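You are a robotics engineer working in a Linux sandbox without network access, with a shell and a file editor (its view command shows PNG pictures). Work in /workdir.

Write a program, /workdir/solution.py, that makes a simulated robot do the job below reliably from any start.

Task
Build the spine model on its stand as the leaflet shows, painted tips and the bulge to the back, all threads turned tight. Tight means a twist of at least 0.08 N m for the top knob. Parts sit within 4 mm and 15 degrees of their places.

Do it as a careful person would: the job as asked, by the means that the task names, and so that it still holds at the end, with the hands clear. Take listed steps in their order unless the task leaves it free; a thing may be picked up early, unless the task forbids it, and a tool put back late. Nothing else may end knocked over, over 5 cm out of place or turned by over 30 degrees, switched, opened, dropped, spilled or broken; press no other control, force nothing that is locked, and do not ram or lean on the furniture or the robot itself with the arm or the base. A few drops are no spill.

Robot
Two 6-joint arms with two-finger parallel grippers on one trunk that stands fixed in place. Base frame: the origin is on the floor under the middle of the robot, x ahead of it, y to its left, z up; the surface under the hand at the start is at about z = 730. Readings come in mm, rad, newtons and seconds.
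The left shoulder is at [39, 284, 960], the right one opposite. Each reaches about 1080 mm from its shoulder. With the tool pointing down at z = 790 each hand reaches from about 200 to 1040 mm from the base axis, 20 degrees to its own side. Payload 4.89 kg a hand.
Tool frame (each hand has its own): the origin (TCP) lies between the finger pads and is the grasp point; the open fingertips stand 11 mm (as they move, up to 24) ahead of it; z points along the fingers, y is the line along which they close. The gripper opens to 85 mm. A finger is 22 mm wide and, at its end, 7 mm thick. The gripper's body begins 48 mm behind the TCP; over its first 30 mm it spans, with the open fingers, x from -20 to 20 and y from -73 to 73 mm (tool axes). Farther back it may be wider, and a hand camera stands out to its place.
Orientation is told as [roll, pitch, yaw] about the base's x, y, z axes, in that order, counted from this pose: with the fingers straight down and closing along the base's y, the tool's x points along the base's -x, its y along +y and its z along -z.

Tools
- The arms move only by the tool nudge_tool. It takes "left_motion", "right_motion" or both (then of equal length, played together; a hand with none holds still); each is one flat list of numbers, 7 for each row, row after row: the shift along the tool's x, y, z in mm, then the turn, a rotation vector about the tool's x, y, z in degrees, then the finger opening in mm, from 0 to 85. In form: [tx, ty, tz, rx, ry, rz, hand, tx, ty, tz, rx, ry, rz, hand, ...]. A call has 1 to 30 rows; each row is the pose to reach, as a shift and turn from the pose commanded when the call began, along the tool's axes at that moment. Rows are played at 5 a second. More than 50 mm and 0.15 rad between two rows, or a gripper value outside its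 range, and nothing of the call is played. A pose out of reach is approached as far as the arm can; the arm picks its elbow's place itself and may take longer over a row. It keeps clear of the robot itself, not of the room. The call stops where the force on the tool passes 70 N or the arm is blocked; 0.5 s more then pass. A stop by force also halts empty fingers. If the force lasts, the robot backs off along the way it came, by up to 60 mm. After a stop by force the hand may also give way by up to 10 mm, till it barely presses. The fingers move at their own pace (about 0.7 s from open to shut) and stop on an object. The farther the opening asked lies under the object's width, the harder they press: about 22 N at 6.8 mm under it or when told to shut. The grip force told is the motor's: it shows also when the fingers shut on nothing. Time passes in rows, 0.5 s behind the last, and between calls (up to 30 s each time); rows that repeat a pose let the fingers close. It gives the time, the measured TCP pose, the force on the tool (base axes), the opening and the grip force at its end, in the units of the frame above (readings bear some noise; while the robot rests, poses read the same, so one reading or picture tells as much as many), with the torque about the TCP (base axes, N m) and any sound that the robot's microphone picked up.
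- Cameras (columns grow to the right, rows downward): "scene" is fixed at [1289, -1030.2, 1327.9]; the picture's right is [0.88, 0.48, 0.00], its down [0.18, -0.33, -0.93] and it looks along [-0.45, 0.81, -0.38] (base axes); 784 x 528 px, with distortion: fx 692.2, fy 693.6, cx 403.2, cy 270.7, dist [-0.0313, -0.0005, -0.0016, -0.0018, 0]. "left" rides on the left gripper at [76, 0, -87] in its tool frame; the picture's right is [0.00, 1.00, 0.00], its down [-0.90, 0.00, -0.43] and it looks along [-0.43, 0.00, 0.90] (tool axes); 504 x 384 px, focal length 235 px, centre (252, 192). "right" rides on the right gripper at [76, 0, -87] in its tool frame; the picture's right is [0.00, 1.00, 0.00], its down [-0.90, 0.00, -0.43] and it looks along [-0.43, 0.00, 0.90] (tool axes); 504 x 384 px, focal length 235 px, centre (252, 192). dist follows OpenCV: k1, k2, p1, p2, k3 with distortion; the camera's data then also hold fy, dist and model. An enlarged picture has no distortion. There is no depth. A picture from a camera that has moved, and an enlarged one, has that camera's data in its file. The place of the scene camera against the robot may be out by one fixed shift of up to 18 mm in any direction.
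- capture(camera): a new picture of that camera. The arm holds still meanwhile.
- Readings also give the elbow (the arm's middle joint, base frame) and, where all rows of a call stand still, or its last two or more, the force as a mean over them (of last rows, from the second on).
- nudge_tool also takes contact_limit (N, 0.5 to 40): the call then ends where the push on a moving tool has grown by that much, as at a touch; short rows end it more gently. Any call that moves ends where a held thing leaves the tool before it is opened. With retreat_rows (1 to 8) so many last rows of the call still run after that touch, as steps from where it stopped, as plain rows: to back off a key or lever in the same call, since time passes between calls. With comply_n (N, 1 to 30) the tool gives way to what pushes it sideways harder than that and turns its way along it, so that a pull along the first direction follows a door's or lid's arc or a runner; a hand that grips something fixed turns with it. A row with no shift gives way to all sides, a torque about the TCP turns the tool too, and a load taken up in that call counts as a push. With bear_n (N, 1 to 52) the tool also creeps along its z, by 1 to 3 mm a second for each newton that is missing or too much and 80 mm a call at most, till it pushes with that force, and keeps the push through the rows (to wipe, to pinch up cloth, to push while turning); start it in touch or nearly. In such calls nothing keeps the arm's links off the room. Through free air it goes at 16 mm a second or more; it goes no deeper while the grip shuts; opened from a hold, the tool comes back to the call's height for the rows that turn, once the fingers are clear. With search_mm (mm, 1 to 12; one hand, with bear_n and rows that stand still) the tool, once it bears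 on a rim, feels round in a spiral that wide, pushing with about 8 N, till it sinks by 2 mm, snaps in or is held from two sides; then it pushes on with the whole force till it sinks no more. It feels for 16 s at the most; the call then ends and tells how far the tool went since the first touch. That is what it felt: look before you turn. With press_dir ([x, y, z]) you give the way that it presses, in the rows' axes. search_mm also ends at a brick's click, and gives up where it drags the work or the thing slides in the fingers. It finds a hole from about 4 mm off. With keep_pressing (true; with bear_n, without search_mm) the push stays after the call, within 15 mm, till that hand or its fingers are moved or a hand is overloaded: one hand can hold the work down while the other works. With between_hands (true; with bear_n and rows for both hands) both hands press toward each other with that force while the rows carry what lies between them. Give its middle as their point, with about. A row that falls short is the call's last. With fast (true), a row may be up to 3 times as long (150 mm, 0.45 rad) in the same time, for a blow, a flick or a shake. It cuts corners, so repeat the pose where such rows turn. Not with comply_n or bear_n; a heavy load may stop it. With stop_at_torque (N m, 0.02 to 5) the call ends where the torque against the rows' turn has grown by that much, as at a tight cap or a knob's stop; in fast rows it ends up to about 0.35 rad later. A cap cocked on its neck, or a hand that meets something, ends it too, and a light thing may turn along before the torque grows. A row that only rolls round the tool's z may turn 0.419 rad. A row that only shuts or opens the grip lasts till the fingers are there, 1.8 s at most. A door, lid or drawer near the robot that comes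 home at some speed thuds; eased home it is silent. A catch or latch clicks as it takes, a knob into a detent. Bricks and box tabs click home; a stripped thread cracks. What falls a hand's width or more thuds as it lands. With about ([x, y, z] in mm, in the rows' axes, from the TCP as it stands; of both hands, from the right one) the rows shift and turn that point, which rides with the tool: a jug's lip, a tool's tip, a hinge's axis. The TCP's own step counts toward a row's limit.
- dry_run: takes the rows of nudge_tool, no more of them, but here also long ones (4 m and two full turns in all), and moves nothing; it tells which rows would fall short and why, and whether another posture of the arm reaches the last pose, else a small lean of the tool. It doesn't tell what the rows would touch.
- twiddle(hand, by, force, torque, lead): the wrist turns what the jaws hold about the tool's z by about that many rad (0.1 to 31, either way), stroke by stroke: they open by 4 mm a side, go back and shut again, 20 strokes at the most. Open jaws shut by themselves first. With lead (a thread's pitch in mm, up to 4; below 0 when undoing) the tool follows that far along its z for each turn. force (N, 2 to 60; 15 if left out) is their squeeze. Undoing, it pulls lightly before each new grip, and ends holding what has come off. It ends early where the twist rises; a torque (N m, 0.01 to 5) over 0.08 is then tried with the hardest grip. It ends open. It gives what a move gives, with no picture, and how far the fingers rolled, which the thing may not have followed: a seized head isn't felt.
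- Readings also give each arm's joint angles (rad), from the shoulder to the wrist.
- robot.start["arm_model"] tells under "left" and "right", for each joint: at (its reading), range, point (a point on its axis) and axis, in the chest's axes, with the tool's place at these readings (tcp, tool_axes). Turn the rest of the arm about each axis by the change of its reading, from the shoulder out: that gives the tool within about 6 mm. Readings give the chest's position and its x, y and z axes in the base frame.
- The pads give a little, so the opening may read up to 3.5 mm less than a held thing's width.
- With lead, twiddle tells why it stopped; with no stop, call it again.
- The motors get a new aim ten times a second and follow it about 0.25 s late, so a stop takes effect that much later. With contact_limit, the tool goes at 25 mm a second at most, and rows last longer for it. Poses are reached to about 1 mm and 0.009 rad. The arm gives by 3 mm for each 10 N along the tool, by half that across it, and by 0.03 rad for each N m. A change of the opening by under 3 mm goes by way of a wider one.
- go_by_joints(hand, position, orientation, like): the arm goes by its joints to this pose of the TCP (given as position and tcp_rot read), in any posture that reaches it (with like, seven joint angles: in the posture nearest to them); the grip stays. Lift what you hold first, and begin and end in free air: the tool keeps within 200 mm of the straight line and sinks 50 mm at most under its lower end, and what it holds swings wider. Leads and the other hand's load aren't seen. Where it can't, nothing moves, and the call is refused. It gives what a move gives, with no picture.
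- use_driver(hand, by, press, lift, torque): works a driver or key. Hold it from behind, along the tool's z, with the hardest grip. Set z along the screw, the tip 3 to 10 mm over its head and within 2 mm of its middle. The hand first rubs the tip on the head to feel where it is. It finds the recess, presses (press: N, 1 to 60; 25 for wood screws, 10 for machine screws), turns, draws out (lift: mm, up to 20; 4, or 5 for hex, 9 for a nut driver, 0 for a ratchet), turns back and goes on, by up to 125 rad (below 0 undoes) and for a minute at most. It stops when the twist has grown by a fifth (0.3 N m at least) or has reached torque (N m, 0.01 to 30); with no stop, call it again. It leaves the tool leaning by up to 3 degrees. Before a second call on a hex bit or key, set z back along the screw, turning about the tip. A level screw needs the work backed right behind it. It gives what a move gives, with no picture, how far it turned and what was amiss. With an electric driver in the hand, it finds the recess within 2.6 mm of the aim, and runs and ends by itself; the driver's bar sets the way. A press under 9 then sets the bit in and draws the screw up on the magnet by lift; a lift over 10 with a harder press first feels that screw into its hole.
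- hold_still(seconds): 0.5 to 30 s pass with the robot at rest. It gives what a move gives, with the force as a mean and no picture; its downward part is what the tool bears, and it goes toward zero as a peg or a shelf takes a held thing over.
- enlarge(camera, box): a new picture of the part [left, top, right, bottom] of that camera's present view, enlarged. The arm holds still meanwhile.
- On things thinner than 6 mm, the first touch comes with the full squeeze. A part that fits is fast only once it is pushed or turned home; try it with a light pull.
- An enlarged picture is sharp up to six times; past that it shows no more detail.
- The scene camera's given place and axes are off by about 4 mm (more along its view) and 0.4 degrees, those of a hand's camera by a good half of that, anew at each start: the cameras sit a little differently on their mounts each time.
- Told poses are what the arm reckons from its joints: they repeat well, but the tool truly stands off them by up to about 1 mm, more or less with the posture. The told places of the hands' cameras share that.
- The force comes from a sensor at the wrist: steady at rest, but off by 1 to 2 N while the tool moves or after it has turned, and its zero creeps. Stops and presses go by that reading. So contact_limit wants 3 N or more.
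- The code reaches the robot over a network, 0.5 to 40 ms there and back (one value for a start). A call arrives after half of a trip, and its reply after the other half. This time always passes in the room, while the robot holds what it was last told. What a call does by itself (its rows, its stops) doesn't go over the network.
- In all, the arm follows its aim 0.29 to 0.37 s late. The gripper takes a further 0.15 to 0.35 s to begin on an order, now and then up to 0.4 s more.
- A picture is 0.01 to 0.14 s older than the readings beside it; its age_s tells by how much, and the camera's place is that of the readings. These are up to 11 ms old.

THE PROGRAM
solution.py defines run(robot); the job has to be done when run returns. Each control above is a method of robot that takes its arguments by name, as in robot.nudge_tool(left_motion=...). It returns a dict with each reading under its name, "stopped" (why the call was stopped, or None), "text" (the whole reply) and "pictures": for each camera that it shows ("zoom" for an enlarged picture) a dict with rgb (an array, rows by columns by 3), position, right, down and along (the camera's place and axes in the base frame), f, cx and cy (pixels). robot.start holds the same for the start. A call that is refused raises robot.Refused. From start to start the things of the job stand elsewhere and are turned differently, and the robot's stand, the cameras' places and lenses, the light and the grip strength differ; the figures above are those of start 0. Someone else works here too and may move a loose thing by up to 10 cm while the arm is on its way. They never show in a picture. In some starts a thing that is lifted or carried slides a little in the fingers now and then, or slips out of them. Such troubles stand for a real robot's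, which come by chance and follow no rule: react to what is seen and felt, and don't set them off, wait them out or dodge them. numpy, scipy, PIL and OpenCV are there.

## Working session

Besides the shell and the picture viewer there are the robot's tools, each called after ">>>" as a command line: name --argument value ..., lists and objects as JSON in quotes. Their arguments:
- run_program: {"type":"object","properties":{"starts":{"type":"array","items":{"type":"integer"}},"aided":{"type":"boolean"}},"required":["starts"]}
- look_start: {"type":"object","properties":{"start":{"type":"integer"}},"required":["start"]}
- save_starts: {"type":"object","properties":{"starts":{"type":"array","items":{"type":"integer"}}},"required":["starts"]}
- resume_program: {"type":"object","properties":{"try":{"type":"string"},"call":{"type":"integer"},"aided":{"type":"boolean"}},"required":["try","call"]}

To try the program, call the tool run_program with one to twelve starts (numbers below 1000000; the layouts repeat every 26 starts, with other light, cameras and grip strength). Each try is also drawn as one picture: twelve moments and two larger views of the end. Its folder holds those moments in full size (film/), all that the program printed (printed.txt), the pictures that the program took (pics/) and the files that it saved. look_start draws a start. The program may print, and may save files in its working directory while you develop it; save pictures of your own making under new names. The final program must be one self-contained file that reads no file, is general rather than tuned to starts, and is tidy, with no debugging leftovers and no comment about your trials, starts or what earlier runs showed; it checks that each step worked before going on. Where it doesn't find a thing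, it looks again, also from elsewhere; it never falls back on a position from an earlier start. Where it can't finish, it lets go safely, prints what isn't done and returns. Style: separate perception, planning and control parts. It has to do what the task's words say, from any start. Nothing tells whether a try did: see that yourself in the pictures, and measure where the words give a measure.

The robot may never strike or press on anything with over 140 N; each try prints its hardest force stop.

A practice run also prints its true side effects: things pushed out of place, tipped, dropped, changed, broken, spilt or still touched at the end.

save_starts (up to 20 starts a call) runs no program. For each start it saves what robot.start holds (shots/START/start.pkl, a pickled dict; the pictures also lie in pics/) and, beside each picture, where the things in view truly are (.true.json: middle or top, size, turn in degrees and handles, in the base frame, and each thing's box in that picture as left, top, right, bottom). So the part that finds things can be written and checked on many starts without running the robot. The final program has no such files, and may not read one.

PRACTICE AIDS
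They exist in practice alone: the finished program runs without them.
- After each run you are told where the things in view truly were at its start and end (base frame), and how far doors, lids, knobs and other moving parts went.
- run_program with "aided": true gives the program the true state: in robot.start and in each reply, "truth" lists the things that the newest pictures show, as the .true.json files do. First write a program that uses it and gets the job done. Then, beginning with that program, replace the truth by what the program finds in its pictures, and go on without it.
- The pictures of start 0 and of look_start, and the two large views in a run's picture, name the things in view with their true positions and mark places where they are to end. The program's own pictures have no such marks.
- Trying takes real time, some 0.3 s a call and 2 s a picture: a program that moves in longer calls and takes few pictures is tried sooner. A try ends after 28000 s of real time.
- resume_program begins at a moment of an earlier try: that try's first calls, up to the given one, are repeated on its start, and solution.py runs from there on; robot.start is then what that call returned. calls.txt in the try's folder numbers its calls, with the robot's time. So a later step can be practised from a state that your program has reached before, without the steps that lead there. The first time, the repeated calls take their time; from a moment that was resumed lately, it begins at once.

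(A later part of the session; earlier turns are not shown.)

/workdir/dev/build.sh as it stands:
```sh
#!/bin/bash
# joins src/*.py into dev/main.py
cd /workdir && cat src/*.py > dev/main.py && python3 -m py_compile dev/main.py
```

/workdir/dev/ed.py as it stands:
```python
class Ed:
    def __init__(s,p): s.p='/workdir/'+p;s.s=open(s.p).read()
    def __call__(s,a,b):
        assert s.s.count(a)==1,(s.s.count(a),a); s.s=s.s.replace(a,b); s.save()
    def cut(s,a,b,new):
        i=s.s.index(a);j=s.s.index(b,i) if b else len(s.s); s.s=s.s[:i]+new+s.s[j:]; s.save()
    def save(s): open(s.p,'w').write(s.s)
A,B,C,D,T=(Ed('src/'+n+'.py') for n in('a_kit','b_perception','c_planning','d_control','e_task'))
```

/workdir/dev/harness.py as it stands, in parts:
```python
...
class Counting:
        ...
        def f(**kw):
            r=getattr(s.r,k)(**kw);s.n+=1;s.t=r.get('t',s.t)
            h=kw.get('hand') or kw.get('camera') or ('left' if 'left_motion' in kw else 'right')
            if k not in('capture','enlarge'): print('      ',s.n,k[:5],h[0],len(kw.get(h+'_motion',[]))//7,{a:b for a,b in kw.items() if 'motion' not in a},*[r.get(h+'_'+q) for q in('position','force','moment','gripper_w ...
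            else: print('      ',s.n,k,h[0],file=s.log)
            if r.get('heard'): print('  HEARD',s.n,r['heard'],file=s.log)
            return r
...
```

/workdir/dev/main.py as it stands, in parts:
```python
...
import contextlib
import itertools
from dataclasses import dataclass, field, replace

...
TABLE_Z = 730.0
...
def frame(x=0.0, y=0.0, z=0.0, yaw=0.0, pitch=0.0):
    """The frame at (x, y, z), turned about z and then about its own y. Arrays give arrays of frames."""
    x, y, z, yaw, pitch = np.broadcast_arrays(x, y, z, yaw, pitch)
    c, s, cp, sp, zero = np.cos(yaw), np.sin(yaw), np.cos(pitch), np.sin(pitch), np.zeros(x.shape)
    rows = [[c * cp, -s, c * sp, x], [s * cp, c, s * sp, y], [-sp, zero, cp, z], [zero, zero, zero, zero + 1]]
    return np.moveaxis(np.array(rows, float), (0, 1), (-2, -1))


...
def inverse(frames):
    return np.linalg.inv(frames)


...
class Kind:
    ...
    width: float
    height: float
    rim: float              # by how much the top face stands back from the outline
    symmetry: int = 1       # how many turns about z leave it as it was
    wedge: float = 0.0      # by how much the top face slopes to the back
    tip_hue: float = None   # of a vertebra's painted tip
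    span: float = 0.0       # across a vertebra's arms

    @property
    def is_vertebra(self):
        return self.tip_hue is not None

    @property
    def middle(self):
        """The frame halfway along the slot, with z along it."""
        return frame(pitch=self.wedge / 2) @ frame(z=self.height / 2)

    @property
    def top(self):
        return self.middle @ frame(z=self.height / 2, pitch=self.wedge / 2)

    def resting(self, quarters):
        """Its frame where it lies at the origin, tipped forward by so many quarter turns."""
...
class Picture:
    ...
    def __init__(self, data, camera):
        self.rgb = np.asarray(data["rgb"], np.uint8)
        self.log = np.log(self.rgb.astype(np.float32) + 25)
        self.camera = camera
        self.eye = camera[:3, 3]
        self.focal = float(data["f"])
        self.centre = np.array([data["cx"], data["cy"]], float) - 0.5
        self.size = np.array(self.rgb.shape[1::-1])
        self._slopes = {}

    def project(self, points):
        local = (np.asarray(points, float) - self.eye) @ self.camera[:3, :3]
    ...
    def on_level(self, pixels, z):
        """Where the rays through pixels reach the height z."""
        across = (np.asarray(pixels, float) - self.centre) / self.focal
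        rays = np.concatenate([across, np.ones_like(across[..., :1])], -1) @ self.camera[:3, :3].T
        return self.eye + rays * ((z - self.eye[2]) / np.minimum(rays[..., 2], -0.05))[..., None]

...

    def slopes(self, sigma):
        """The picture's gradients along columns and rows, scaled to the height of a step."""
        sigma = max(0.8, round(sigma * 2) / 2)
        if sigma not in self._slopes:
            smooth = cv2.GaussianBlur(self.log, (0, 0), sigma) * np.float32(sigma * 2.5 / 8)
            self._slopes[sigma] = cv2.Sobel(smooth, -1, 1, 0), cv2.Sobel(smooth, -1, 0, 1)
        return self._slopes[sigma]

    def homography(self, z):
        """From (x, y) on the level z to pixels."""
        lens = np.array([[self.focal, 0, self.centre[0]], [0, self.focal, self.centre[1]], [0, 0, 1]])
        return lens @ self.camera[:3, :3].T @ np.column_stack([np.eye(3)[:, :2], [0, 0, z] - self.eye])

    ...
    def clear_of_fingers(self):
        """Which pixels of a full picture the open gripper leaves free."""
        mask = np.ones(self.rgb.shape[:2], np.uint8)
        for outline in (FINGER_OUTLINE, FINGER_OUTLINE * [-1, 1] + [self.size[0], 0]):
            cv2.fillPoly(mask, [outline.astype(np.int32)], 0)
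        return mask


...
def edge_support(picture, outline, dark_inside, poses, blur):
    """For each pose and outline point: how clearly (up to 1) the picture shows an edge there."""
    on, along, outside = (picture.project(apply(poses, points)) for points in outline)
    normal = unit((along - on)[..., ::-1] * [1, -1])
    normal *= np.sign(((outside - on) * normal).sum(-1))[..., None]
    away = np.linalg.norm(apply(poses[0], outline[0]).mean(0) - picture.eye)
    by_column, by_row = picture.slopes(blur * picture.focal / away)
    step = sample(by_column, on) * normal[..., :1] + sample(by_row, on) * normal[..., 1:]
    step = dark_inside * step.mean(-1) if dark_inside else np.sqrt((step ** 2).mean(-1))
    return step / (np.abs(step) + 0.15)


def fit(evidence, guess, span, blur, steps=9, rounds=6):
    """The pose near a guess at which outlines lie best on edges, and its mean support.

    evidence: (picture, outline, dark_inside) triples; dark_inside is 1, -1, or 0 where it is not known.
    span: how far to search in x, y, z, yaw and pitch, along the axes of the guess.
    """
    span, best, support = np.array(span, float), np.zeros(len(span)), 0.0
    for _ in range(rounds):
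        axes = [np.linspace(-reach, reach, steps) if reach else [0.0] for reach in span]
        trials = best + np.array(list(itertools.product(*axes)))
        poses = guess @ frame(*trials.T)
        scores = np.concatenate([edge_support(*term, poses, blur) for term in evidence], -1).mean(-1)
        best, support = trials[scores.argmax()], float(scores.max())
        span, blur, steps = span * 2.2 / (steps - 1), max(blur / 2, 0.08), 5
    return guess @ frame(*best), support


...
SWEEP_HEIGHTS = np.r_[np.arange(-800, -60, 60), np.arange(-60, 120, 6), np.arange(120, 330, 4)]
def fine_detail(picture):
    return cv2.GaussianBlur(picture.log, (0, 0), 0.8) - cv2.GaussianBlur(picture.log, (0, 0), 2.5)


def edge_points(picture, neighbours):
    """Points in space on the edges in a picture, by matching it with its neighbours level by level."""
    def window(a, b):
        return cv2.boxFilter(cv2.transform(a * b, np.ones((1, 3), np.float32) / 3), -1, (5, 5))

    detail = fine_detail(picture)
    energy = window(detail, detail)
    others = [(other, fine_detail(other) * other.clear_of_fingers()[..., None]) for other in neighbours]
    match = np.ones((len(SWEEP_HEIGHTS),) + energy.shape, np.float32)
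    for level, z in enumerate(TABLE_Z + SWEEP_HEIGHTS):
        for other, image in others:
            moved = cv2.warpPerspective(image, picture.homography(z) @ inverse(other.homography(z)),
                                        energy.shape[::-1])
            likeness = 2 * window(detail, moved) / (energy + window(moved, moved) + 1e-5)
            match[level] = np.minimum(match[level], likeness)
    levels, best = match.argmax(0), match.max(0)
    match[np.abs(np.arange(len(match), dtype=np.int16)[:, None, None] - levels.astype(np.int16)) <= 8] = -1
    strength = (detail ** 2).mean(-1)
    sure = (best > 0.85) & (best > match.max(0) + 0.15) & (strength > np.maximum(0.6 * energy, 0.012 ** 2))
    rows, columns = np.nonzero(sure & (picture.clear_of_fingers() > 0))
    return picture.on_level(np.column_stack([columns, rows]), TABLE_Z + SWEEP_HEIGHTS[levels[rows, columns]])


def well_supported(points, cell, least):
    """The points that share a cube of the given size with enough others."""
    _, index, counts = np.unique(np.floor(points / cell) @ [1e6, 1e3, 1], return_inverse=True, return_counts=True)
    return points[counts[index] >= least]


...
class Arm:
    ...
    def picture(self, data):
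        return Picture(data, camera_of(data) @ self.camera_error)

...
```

>>> run_program --starts '[2002,2003,2004,2005,2006,2013,2015,2016,2018,2021,2025,2027]'

```text
start 2002: the program ran to its end; ended at 1615 s after 759 calls; force stops 0; side effects: none; picture: runs/037_start2002/film.png
truly, at the start (base frame, mm): large disc middle [803.0, -162.0, 735.0], turned -154.0 degrees; red marked vertebra middle [613.0, 116.0, 745.0], turned -48.0 degrees; bulging disc middle [727.0, -293.0, 735.0], turned 169.0 degrees; orange marked vertebra middle [408.0, 126.0, 745.0], turned 94.0 degrees; large disc middle [714.0, -110.0, 735.0], turned 75.0 degrees; yellow marked vertebra middle [598.0, -90.0, 744.0], turned -56.0 degrees; large disc middle [699.0, -217.0, 735.0], turned -23.0 degrees; green marked vertebra middle [595.0, 265.0, 744.0], turned 172.0 degrees; large disc middle [1016.0, -64.0, 735.0], turned 154.0 degrees; teal marked vertebra middle [780.0, 244.0, 743.0], turned -94.0 degrees; small disc middle [936.0, -7.0, 734.0], turned -25.0 degrees; blue marked vertebra middle [543.0, 25.0, 742.0], turned 167.0 degrees; small disc middle [838.0, 149.0, 734.0], turned -114.0 degrees; purple marked vertebra middle [522.0, 178.0, 741.0], turned 70.0 degrees; small disc middle [909.0, -246.0, 734.0], turned 133.0 degrees; top knob middle [889.0, -149.0, 737.0], turned -53.0 degrees
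truly, at the end (base frame, mm): large disc middle [742.0, 13.0, 928.0], turned 137.0 degrees; red marked vertebra middle [760.0, 31.0, 844.0], turned -45.0 degrees; bulging disc middle [745.0, 16.0, 855.0], turned -46.0 degrees; orange marked vertebra middle [757.0, 28.0, 877.0], turned -45.0 degrees; large disc middle [741.0, 12.0, 892.0], turned -45.0 degrees; yellow marked vertebra middle [757.0, 27.0, 911.0], turned -45.0 degrees; large disc middle [749.0, 19.0, 819.0], turned -53.0 degrees; green marked vertebra middle [761.0, 28.0, 945.0], turned -52.0 degrees; large disc middle [745.0, 16.0, 964.0], turned 135.0 degrees; teal marked vertebra middle [763.0, 34.0, 977.0], turned -46.0 degrees; small disc middle [751.0, 21.0, 1028.0], turned -45.0 degrees; blue marked vertebra middle [766.0, 38.0, 1010.0], turned -45.0 degrees; small disc middle [752.0, 23.0, 1057.0], turned 135.0 degrees; purple marked vertebra middle [768.0, 39.0, 1041.0], turned -45.0 degrees; small disc middle [748.0, 19.0, 997.0], turned 135.0 degrees; top knob middle [751.0, 23.0, 1070.0], turned 4.0 degrees
The knob is tight: it holds against 0.28 N m after 6.1 turns.
The spine model is built.

start 2003: the program ran to its end; ended at 1317 s after 576 calls; force stops 0; side effects: none; picture: runs/037_start2003/film.png
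truly, at the start (base frame, mm): large disc middle [736.0, -260.0, 735.0], turned -67.0 degrees; red marked vertebra middle [616.0, 126.0, 745.0], turned -179.0 degrees; bulging disc middle [902.0, -91.0, 735.0], turned 60.0 degrees; orange marked vertebra middle [461.0, 112.0, 745.0], turned 45.0 degrees; large disc middle [964.0, -224.0, 735.0], turned 156.0 degrees; yellow marked vertebra middle [594.0, -56.0, 744.0], turned 86.0 degrees; large disc middle [851.0, -144.0, 735.0], turned 167.0 degrees; green marked vertebra middle [809.0, 365.0, 744.0], turned -74.0 degrees; large disc middle [729.0, -116.0, 735.0], turned 144.0 degrees; teal marked vertebra middle [730.0, 277.0, 743.0], turned 150.0 degrees; small disc middle [800.0, -191.0, 734.0], turned -35.0 degrees; blue marked vertebra middle [526.0, 39.0, 742.0], turned -49.0 degrees; small disc middle [633.0, -169.0, 734.0], turned -132.0 degrees; purple marked vertebra middle [564.0, 241.0, 741.0], turned 155.0 degrees; small disc middle [951.0, -37.0, 734.0], turned 21.0 degrees; top knob middle [838.0, -73.0, 737.0], turned 125.0 degrees
truly, at the end (base frame, mm): large disc middle [740.0, 11.0, 891.0], turned -45.0 degrees; red marked vertebra middle [760.0, 30.0, 844.0], turned -45.0 degrees; bulging disc middle [745.0, 15.0, 855.0], turned -46.0 degrees; orange marked vertebra middle [757.0, 27.0, 877.0], turned -45.0 degrees; large disc middle [744.0, 15.0, 964.0], turned 135.0 degrees; yellow marked vertebra middle [758.0, 27.0, 911.0], turned -46.0 degrees; large disc middle [742.0, 12.0, 928.0], turned 135.0 degrees; green marked vertebra middle [760.0, 30.0, 945.0], turned -45.0 degrees; large disc middle [747.0, 19.0, 819.0], turned 134.0 degrees; teal marked vertebra middle [762.0, 35.0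, 977.0], turned -43.0 degrees; small disc middle [748.0, 19.0, 997.0], turned -46.0 degrees; blue marked vertebra middle [766.0, 37.0, 1010.0], turned -45.0 degrees; small disc middle [751.0, 22.0, 1028.0], turned -46.0 degrees; purple marked vertebra middle [767.0, 39.0, 1041.0], turned -44.0 degrees; small disc middle [752.0, 23.0, 1057.0], turned -45.0 degrees; top knob middle [751.0, 22.0, 1070.0], turned 178.0 degrees
The knob is tight: it holds against 0.35 N m after 6.0 turns.
The spine model is built.

start 2004: the simulator could not run this start; take another

start 2005: the program ran to its end; ended at 1545 s after 682 calls; force stops 0; side effects: none; picture: runs/037_start2005/film.png
truly, at the start (base frame, mm): large disc middle [930.0, -132.0, 735.0], turned 27.0 degrees; red marked vertebra middle [642.0, 18.0, 745.0], turned -49.0 degrees; bulging disc middle [924.0, -272.0, 735.0], turned -137.0 degrees; orange marked vertebra middle [499.0, 24.0, 745.0], turned -139.0 degrees; large disc middle [868.0, -305.0, 735.0], turned -64.0 degrees; yellow marked vertebra middle [663.0, -122.0, 744.0], turned 120.0 degrees; large disc middle [867.0, -178.0, 735.0], turned -111.0 degrees; green marked vertebra middle [688.0, 187.0, 744.0], turned 116.0 degrees; large disc middle [979.0, -208.0, 735.0], turned 12.0 degrees; teal marked vertebra middle [847.0, 157.0, 743.0], turned 30.0 degrees; small disc middle [839.0, -236.0, 734.0], turned -49.0 degrees; blue marked vertebra middle [573.0, -56.0, 742.0], turned 58.0 degrees; small disc middle [701.0, -226.0, 734.0], turned 3.0 degrees; purple marked vertebra middle [585.0, 113.0, 741.0], turned 94.0 degrees; small disc middle [763.0, -174.0, 734.0], turned 162.0 degrees; top knob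 middle [1068.0, -162.0, 737.0], turned 71.0 degrees
truly, at the end (base frame, mm): large disc middle [812.0, -58.0, 928.0], turned -44.0 degrees; red marked vertebra middle [830.0, -39.0, 844.0], turned -45.0 degrees; bulging disc middle [814.0, -55.0, 855.0], turned -46.0 degrees; orange marked vertebra middle [827.0, -43.0, 877.0], turned -45.0 degrees; large disc middle [817.0, -51.0, 819.0], turned -47.0 degrees; yellow marked vertebra middle [826.0, -42.0, 911.0], turned -42.0 degrees; large disc middle [811.0, -59.0, 892.0], turned -45.0 degrees; green marked vertebra middle [828.0, -39.0, 945.0], turned -40.0 degrees; large disc middle [815.0, -55.0, 964.0], turned -44.0 degrees; teal marked vertebra middle [834.0, -37.0, 977.0], turned -47.0 degrees; small disc middle [818.0, -51.0, 997.0], turned -44.0 degrees; blue marked vertebra middle [836.0, -33.0, 1010.0], turned -45.0 degrees; small disc middle [822.0, -47.0, 1057.0], turned -46.0 degrees; purple marked vertebra middle [837.0, -31.0, 1041.0], turned -44.0 degrees; small disc middle [821.0, -48.0, 1028.0], turned 135.0 degrees; top knob middle [822.0, -48.0, 1070.0], turned 146.0 degrees
Setback: the fingers did not close on the blue disc.
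Setback: a part slipped out of the left hand.
Setback: a part slipped out of the right hand.
Setback: a part slipped out of the right hand.
The knob is tight: it holds against 0.30 N m after 6.0 turns.
The spine model is built.

start 2006: the program ran to its end; ended at 1358 s after 644 calls; force stops 0; side effects: none; picture: runs/037_start2006/film.png
truly, at the start (base frame, mm): large disc middle [746.0, -149.0, 735.0], turned -88.0 degrees; red marked vertebra middle [596.0, 111.0, 745.0], turned -133.0 degrees; bulging disc middle [952.0, -138.0, 735.0], turned 146.0 degrees; orange marked vertebra middle [472.0, 160.0, 745.0], turned -40.0 degrees; large disc middle [721.0, -233.0, 735.0], turned 165.0 degrees; yellow marked vertebra middle [601.0, -71.0, 744.0], turned -31.0 degrees; large disc middle [843.0, -74.0, 735.0], turned 174.0 degrees; green marked vertebra middle [715.0, 415.0, 744.0], turned -34.0 degrees; large disc middle [905.0, -45.0, 735.0], turned -64.0 degrees; teal marked vertebra middle [678.0, 183.0, 743.0], turned -128.0 degrees; small disc middle [824.0, -163.0, 734.0], turned 107.0 degrees; blue marked vertebra middle [493.0, 8.0, 742.0], turned -34.0 degrees; small disc middle [960.0, -1.0, 734.0], turned 100.0 degrees; purple marked vertebra middle [753.0, 262.0, 741.0], turned 56.0 degrees; small disc middle [917.0, 52.0, 734.0], turned -13.0 degrees; top knob middle [914.0, -181.0, 737.0], turned -4.0 degrees
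truly, at the end (base frame, mm): large disc middle [739.0, 12.0, 891.0], turned -44.0 degrees; red marked vertebra middle [759.0, 31.0, 844.0], turned -45.0 degrees; bulging disc middle [743.0, 16.0, 855.0], turned -44.0 degrees; orange marked vertebra middle [756.0, 28.0, 877.0], turned -45.0 degrees; large disc middle [741.0, 12.0, 928.0], turned 135.0 degrees; yellow marked vertebra middle [756.0, 28.0, 911.0], turned -44.0 degrees; large disc middle [745.0, 15.0, 964.0], turned 143.0 degrees; green marked vertebra middle [757.0, 31.0, 945.0], turned -41.0 degrees; large disc middle [748.0, 18.0, 819.0], turned -45.0 degrees; teal marked vertebra middle [764.0, 33.0, 977.0], turned -50.0 degrees; small disc middle [749.0, 20.0, 997.0], turned 134.0 degrees; blue marked vertebra middle [766.0, 37.0, 1010.0], turned -44.0 degrees; small disc middle [752.0, 23.0, 1057.0], turned 135.0 degrees; purple marked vertebra middle [767.0, 39.0, 1041.0], turned -46.0 degrees; small disc middle [750.0, 22.0, 1028.0], turned -46.0 degrees; top knob middle [751.0, 22.0, 1070.0], turned 65.0 degrees
Setback: the fingers did not close on the grey disc.
The knob is tight: it holds against 0.22 N m after 6.3 turns.
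The spine model is built.

start 2013: the program ran to its end; ended at 1491 s after 648 calls; force stops 0; side effects: none; picture: runs/037_start2013/film.png
truly, at the start (base frame, mm): large disc middle [1032.0, -127.0, 735.0], turned -34.0 degrees; red marked vertebra middle [552.0, 0.0, 745.0], turned -63.0 degrees; bulging disc middle [879.0, -291.0, 735.0], turned -55.0 degrees; orange marked vertebra middle [370.0, 13.0, 745.0], turned -175.0 degrees; large disc middle [646.0, -207.0, 735.0], turned 36.0 degrees; yellow marked vertebra middle [589.0, -135.0, 744.0], turned -114.0 degrees; large disc middle [800.0, -308.0, 735.0], turned -101.0 degrees; green marked vertebra middle [673.0, 258.0, 744.0], turned 46.0 degrees; large disc middle [1063.0, -211.0, 735.0], turned -54.0 degrees; teal marked vertebra middle [657.0, 127.0, 743.0], turned -115.0 degrees; small disc middle [864.0, -110.0, 734.0], turned -73.0 degrees; blue marked vertebra middle [472.0, -58.0, 742.0], turned -142.0 degrees; small disc middle [879.0, 81.0, 734.0], turned 63.0 degrees; purple marked vertebra middle [472.0, 83.0, 741.0], turned -64.0 degrees; small disc middle [971.0, -91.0, 734.0], turned -92.0 degrees; top knob middle [940.0, -146.0, 737.0], turned 69.0 degrees
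truly, at the end (base frame, mm): large disc middle [742.0, -57.0, 928.0], turned 134.0 degrees; red marked vertebra middle [759.0, -39.0, 844.0], turned -45.0 degrees; bulging disc middle [744.0, -56.0, 855.0], turned -46.0 degrees; orange marked vertebra middle [755.0, -42.0, 877.0], turned -42.0 degrees; large disc middle [739.0, -59.0, 892.0], turned -46.0 degrees; yellow marked vertebra middle [757.0, -43.0, 911.0], turned -46.0 degrees; large disc middle [748.0, -52.0, 819.0], turned -46.0 degrees; green marked vertebra middle [758.0, -41.0, 945.0], turned -45.0 degrees; large disc middle [744.0, -55.0, 964.0], turned -46.0 degrees; teal marked vertebra middle [763.0, -37.0, 977.0], turned -48.0 degrees; small disc middle [750.0, -49.0, 1028.0], turned -46.0 degrees; blue marked vertebra middle [766.0, -33.0, 1010.0], turned -45.0 degrees; small disc middle [748.0, -51.0, 997.0], turned 134.0 degrees; purple marked vertebra middle [767.0, -31.0, 1041.0], turned -45.0 degrees; small disc middle [751.0, -48.0, 1057.0], turned -45.0 degrees; top knob middle [751.0, -48.0, 1070.0], turned 153.0 degrees
Setback: a part slipped out of the right hand.
Setback: a part slipped out of the right hand.
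The knob is tight: it holds against 0.32 N m after 6.0 turns.
The spine model is built.

start 2015: the simulator could not run this start; take another

start 2016: the program ran to its end; ended at 1499 s after 668 calls; force stops 0; side effects: none; picture: runs/037_start2016/film.png
truly, at the start (base frame, mm): large disc middle [781.0, 21.0, 735.0], turned 175.0 degrees; red marked vertebra middle [406.0, -7.0, 745.0], turned 118.0 degrees; bulging disc middle [696.0, 59.0, 735.0], turned -5.0 degrees; orange marked vertebra middle [286.0, -153.0, 745.0], turned 12.0 degrees; large disc middle [895.0, -21.0, 735.0], turned -88.0 degrees; yellow marked vertebra middle [592.0, -164.0, 744.0], turned -102.0 degrees; large disc middle [707.0, 134.0, 735.0], turned -103.0 degrees; green marked vertebra middle [313.0, 173.0, 744.0], turned 157.0 degrees; large disc middle [512.0, 144.0, 735.0], turned -176.0 degrees; teal marked vertebra middle [429.0, 126.0, 743.0], turned 0.0 degrees; small disc middle [803.0, -218.0, 734.0], turned -143.0 degrees; blue marked vertebra middle [398.0, -193.0, 742.0], turned 113.0 degrees; small disc middle [708.0, -57.0, 734.0], turned -175.0 degrees; purple marked vertebra middle [274.0, -13.0, 741.0], turned -22.0 degrees; small disc middle [596.0, 138.0, 734.0], turned -147.0 degrees; top knob middle [810.0, 80.0, 737.0], turned -35.0 degrees
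truly, at the end (base frame, mm): large disc middle [564.0, -7.0, 819.0], turned 180.0 degrees; red marked vertebra middle [566.0, 9.0, 844.0], turned 0.0 degrees; bulging disc middle [566.0, -12.0, 855.0], turned -1.0 degrees; orange marked vertebra middle [565.0, 5.0, 877.0], turned 0.0 degrees; large disc middle [566.0, -18.0, 892.0], turned 0.0 degrees; yellow marked vertebra middle [565.0, 4.0, 911.0], turned 0.0 degrees; large disc middle [565.0, -13.0, 964.0], turned 180.0 degrees; green marked vertebra middle [565.0, 8.0, 944.0], turned 0.0 degrees; large disc middle [566.0, -17.0, 928.0], turned 180.0 degrees; teal marked vertebra middle [565.0, 13.0, 977.0], turned 0.0 degrees; small disc middle [565.0, -3.0, 1028.0], turned -1.0 degrees; blue marked vertebra middle [565.0, 18.0, 1010.0], turned 1.0 degrees; small disc middle [566.0, -7.0, 997.0], turned -180.0 degrees; purple marked vertebra middle [566.0, 20.0, 1041.0], turned 0.0 degrees; small disc middle [566.0, -2.0, 1057.0], turned 180.0 degrees; top knob middle [565.0, -3.0, 1070.0], turned -55.0 degrees
The knob is tight: it holds against 0.33 N m after 6.1 turns.
The spine model is built.

start 2018: the simulator could not run this start; take another

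start 2021: the program ran to its end; ended at 1507 s after 655 calls; force stops 0; side effects: none; picture: runs/037_start2021/film.png
truly, at the start (base frame, mm): large disc middle [970.0, 19.0, 735.0], turned 159.0 degrees; red marked vertebra middle [456.0, -46.0, 745.0], turned 0.0 degrees; bulging disc middle [816.0, 191.0, 735.0], turned -123.0 degrees; orange marked vertebra middle [319.0, -183.0, 745.0], turned -107.0 degrees; large disc middle [770.0, -24.0, 735.0], turned 173.0 degrees; yellow marked vertebra middle [664.0, -127.0, 744.0], turned 144.0 degrees; large disc middle [768.0, 65.0, 735.0], turned -116.0 degrees; green marked vertebra middle [341.0, 218.0, 744.0], turned -34.0 degrees; large disc middle [947.0, 167.0, 735.0], turned 8.0 degrees; teal marked vertebra middle [465.0, 142.0, 743.0], turned 39.0 degrees; small disc middle [663.0, 190.0, 734.0], turned 35.0 degrees; blue marked vertebra middle [451.0, -143.0, 742.0], turned 65.0 degrees; small disc middle [746.0, 144.0, 734.0], turned -122.0 degrees; purple marked vertebra middle [328.0, 0.0, 741.0], turned 157.0 degrees; small disc middle [879.0, -52.0, 734.0], turned -77.0 degrees; top knob middle [812.0, -96.0, 737.0], turned -97.0 degrees
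truly, at the end (base frame, mm): large disc middle [614.0, 33.0, 928.0], turned 0.0 degrees; red marked vertebra middle [614.0, 59.0, 844.0], turned 0.0 degrees; bulging disc middle [614.0, 38.0, 855.0], turned -1.0 degrees; orange marked vertebra middle [614.0, 54.0, 877.0], turned 0.0 degrees; large disc middle [614.0, 42.0, 819.0], turned 180.0 degrees; yellow marked vertebra middle [615.0, 54.0, 911.0], turned -1.0 degrees; large disc middle [614.0, 31.0, 891.0], turned -180.0 degrees; green marked vertebra middle [615.0, 58.0, 945.0], turned 1.0 degrees; large disc middle [614.0, 38.0, 964.0], turned 0.0 degrees; teal marked vertebra middle [615.0, 64.0, 977.0], turned 0.0 degrees; small disc middle [614.0, 47.0, 1057.0], turned 1.0 degrees; blue marked vertebra middle [615.0, 68.0, 1010.0], turned -1.0 degrees; small disc middle [614.0, 42.0, 997.0], turned 180.0 degrees; purple marked vertebra middle [615.0, 70.0, 1041.0], turned 0.0 degrees; small disc middle [614.0, 47.0, 1028.0], turned 0.0 degrees; top knob middle [615.0, 47.0, 1070.0], turned -117.0 degrees
The knob is tight: it holds against 0.50 N m after 6.0 turns.
The spine model is built.

start 2025: the program ran to its end; ended at 1448 s after 644 calls; force stops 0; side effects: none; picture: runs/037_start2025/film.png
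truly, at the start (base frame, mm): large disc middle [800.0, -98.0, 735.0], turned 150.0 degrees; red marked vertebra middle [626.0, 148.0, 745.0], turned -49.0 degrees; bulging disc middle [726.0, -149.0, 735.0], turned -103.0 degrees; orange marked vertebra middle [427.0, 124.0, 745.0], turned 149.0 degrees; large disc middle [932.0, -134.0, 735.0], turned -141.0 degrees; yellow marked vertebra middle [610.0, -50.0, 744.0], turned -19.0 degrees; large disc middle [883.0, -71.0, 735.0], turned 97.0 degrees; green marked vertebra middle [775.0, 338.0, 744.0], turned -57.0 degrees; large disc middle [1007.0, -115.0, 735.0], turned 142.0 degrees; teal marked vertebra middle [680.0, 253.0, 743.0], turned 159.0 degrees; small disc middle [910.0, 142.0, 734.0], turned 15.0 degrees; blue marked vertebra middle [534.0, 43.0, 742.0], turned 43.0 degrees; small disc middle [816.0, 233.0, 734.0], turned -41.0 degrees; purple marked vertebra middle [512.0, 203.0, 741.0], turned -31.0 degrees; small disc middle [858.0, -219.0, 734.0], turned 10.0 degrees; top knob middle [1002.0, 26.0, 737.0], turned 115.0 degrees
truly, at the end (base frame, mm): large disc middle [783.0, 54.0, 819.0], turned 135.0 degrees; red marked vertebra middle [795.0, 66.0, 844.0], turned -45.0 degrees; bulging disc middle [779.0, 51.0, 855.0], turned -46.0 degrees; orange marked vertebra middle [792.0, 63.0, 877.0], turned -45.0 degrees; large disc middle [777.0, 47.0, 928.0], turned 135.0 degrees; yellow marked vertebra middle [791.0, 63.0, 911.0], turned -45.0 degrees; large disc middle [777.0, 47.0, 892.0], turned 134.0 degrees; green marked vertebra middle [794.0, 65.0, 945.0], turned -44.0 degrees; large disc middle [779.0, 51.0, 964.0], turned 135.0 degrees; teal marked vertebra middle [797.0, 71.0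, 977.0], turned -44.0 degrees; small disc middle [787.0, 58.0, 1057.0], turned -45.0 degrees; blue marked vertebra middle [801.0, 73.0, 1010.0], turned -45.0 degrees; small disc middle [786.0, 57.0, 1028.0], turned -45.0 degrees; purple marked vertebra middle [802.0, 74.0, 1041.0], turned -45.0 degrees; small disc middle [784.0, 55.0, 997.0], turned 128.0 degrees; top knob middle [786.0, 58.0, 1070.0], turned 121.0 degrees
Setback: the fingers met something on their way to the L5 (red tip).
The knob is tight: it holds against 0.33 N m after 6.0 turns.
The spine model is built.

start 2027: the program did not end by itself; ended at 54 s after 90 calls; force stops 0; side effects: none; picture: runs/037_start2027/film.png
truly, at the start (base frame, mm): large disc middle [1076.0, -182.0, 735.0], turned 173.0 degrees; red marked vertebra middle [642.0, 76.0, 745.0], turned -123.0 degrees; bulging disc middle [970.0, -144.0, 735.0], turned 177.0 degrees; orange marked vertebra middle [435.0, 40.0, 745.0], turned -53.0 degrees; large disc middle [734.0, -280.0, 735.0], turned 163.0 degrees; yellow marked vertebra middle [572.0, -144.0, 744.0], turned -37.0 degrees; large disc middle [670.0, -183.0, 735.0], turned -58.0 degrees; green marked vertebra middle [607.0, 229.0, 744.0], turned -135.0 degrees; large disc middle [901.0, -75.0, 735.0], turned 137.0 degrees; teal marked vertebra middle [714.0, 173.0, 743.0], turned -164.0 degrees; small disc middle [845.0, -131.0, 734.0], turned -101.0 degrees; blue marked vertebra middle [536.0, -43.0, 742.0], turned -43.0 degrees; small disc middle [914.0, -190.0, 734.0], turned -22.0 degrees; purple marked vertebra middle [493.0, 155.0, 741.0], turned 179.0 degrees; small disc middle [956.0, -286.0, 734.0], turned 129.0 degrees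; top knob middle [820.0, 93.0, 737.0], turned 164.0 degrees
truly, at the end (base frame, mm): large disc middle [1076.0, -182.0, 735.0], turned 173.0 degrees; red marked vertebra middle [642.0, 76.0, 745.0], turned -123.0 degrees; bulging disc middle [970.0, -144.0, 735.0], turned 177.0 degrees; orange marked vertebra middle [435.0, 40.0, 745.0], turned -53.0 degrees; large disc middle [734.0, -280.0, 735.0], turned 163.0 degrees; yellow marked vertebra middle [572.0, -144.0, 744.0], turned -37.0 degrees; large disc middle [670.0, -183.0, 735.0], turned -58.0 degrees; green marked vertebra middle [607.0, 229.0, 744.0], turned -135.0 degrees; large disc middle [901.0, -75.0, 735.0], turned 137.0 degrees; teal marked vertebra middle [714.0, 173.0, 743.0], turned -164.0 degrees; small disc middle [845.0, -131.0, 734.0], turned -101.0 degrees; blue marked vertebra middle [536.0, -43.0, 742.0], turned -43.0 degrees; small disc middle [914.0, -190.0, 734.0], turned -22.0 degrees; purple marked vertebra middle [493.0, 155.0, 741.0], turned 179.0 degrees; small disc middle [956.0, -286.0, 734.0], turned 129.0 degrees; top knob middle [820.0, 93.0, 737.0], turned 164.0 degrees
```

```bash
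cd /workdir && ls -la runs/037_start2004 | head; cat dev/t_pics.py; cat runs/037_start2027/pics/017_zoom.json; python3 -c "
from PIL import Image
import glob
print([(f[-12:-4],Image.open(f).size) for f in sorted(glob.glob('runs/037_start2027/pics/*.png'))[:14]])"; ls shots | head -3
```

```text
total 116
drwxr-xr-x  4 agent agent  4096 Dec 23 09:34 .
drwxr-xr-x 78 agent agent  4096 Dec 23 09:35 ..
drwxr-xr-x  2 agent agent  4096 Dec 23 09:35 .link
drwxr-xr-x  2 agent agent  4096 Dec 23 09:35 pics
-rw-r--r--  1 agent agent     0 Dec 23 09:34 printed.txt
-rw-r--r--  1 agent agent 99905 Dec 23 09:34 solution.py
from harness import *
import json,glob,cv2
def pic(p):
    d=json.load(open(p[:-4]+'.json'));d['rgb']=cv2.imread(p)[...,::-1].copy();return Picture(d,camera_of(d))
if __name__=='__main__':
    run=sys.argv[1]
    st=sorted(glob.glob(f'/workdir/runs/{run}/state*.pkl'),key=lambda s:int(s.split('state')[1][:-4]))[-1]
    sc=pickle.load(open(st,'rb'))[0]
    for p in sorted(glob.glob(f'/workdir/runs/{run}/pics/*zoom.png')):
        t0=time.time();ps=find_parts(pic(p),sc.stand)
        if any(x.leans for x in ps): print(p[-12:-9],f'{time.time()-t0:.1f}',[brief(x) for x in ps if x.leans])
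[('000_left', (504, 384)), ('00_right', (504, 384)), ('00_scene', (784, 528)), ('001_left', (504, 384)), ('02_right', (504, 384)), ('012_left', (504, 384)), ('014_left', (504, 384)), ('017_left', (504, 384)), ('018_zoom', (504, 384)), ('019_zoom', (504, 384)), ('020_zoom', (504, 384)), ('021_zoom', (504, 384)), ('023_left', (504, 384)), ('025_left', (504, 384))]
0
1
10cat: runs/037_start2027/pics/017_zoom.json: No such file or directory
```

```bash
cd /workdir/dev && grep -n "\.log\b" ../src/*.py | grep -v "np.log(" ; grep -n "picture.log\|self.log" ../src/*.py | wc -l; python3 - <<'EOF'
from ed import *
A("import itertools\n","import functools\nimport itertools\n")
B("        self.log = np.log(self.rgb.astype(np.float32) + 25)\n","")
B('''        self._slopes = {}

''','''
    @property
    @functools.lru_cache(maxsize=2)
    def log(self):
        return np.log(self.rgb.astype(np.float32) + 25)

''')
B.cut("    def slopes(self, sigma):","    def homography",'''    @functools.lru_cache(maxsize=8)
    def slopes(self, sigma):
        """The picture's gradients along columns and rows, scaled to the height of a step."""
        smooth = cv2.GaussianBlur(self.log, (0, 0), sigma) * np.float32(sigma * 2.5 / 8)
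        return cv2.Sobel(smooth, -1, 1, 0), cv2.Sobel(smooth, -1, 0, 1)

''')
B("picture.slopes(blur * picture.focal / away)","picture.slopes(max(0.8, round(2 * blur * picture.focal / away) / 2))")
B('''        poses = guess @ frame(*trials.T)
        scores = np.concatenate([edge_support(*term, poses, blur) for term in evidence], -1).mean(-1)
''','''        batches = np.array_split(guess @ frame(*trials.T), len(trials) // 400 + 1)
        scores = sum(np.concatenate([edge_support(*term, poses, blur).sum(-1) for poses in batches])
                     for term in evidence) / sum(outline.shape[1] for _, outline, _ in evidence)
''')
B.cut("    others = [(other, fine_detail(other)","def well_supported",'''    is_edge = ((detail ** 2).mean(-1) > np.maximum(0.6 * energy, 0.012 ** 2)) & (picture.clear_of_fingers() > 0)
    match = np.ones((len(SWEEP_HEIGHTS), is_edge.sum()), np.float32)
    for other in neighbours:
        image = fine_detail(other) * other.clear_of_fingers()[..., None]
        for level, z in enumerate(TABLE_Z + SWEEP_HEIGHTS):
            moved = cv2.warpPerspective(image, picture.homography(z) @ inverse(other.homography(z)),
                                        energy.shape[::-1])
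            likeness = 2 * window(detail, moved) / (energy + window(moved, moved) + 1e-5)
            match[level] = np.minimum(match[level], likeness[is_edge])
    levels, best = match.argmax(0), match.max(0)
    rival = functools.reduce(np.maximum, (np.where(abs(levels - level) > 8, row, -1) for level, row in enumerate(match)))
    sure = (best > 0.85) & (best > rival + 0.15)
    return picture.on_level(np.argwhere(is_edge)[sure, ::-1], TABLE_Z + SWEEP_HEIGHTS[levels[sure]])


''')
B('''    rival = functools.reduce(np.maximum, (np.where(abs(levels - level) > 8, row, -1) for level, row in enumerate(match)))
    sure = (best > 0.85) & (best > rival + 0.15)
''','''    for level, row in enumerate(match):
        row[np.abs(levels - level) <= 8] = -1
    sure = (best > 0.85) & (best > match.max(0) + 0.15)
''')
EOF
cd /workdir && bash dev/build.sh && python3 dev/lint.py && python3 dev/t_mem.py 037_start2025
```

```text
../src/b_perception.py:46:            smooth = cv2.GaussianBlur(self.log, (0, 0), sigma) * np.float32(sigma * 2.5 / 8)
../src/b_perception.py:163:    return cv2.GaussianBlur(picture.log, (0, 0), 0.8) - cv2.GaussianBlur(picture.log, (0, 0), 2.5)
../src/b_perception.py:225:        shade = picture.log.mean(-1)
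../src/b_perception.py:414:    shade = cv2.GaussianBlur(picture.log.mean(-1), (0, 0), max(0.6 * millimetre, 0.5))
6
unused def run 2055
0 []
python                       cpu    0.0  rss    14  peak    13
imports                      cpu    0.4  rss    87  peak    85
pictures                     cpu    0.8  rss   122  peak   119
calibrate                    cpu    1.4  rss   177  peak   173
stand                        cpu    3.8  rss   185  peak   181
edge points                  cpu   10.0  rss   237  peak   231
parts                        cpu   23.7  rss   192  peak   232
clutter                      cpu   23.8  rss   192  peak   232
plan                         cpu   24.2  rss   192  peak   232
216903 [ 1.68705392e+08 -4.56050567e+07  5.16550600e+07] 16 31716 24395.70775852045 [ 785.36813959   56.33444396 1074.        ]
[ 783.69216198   58.46993897 1074.        ]
stud                         cpu   24.7  rss   193  peak   232
```

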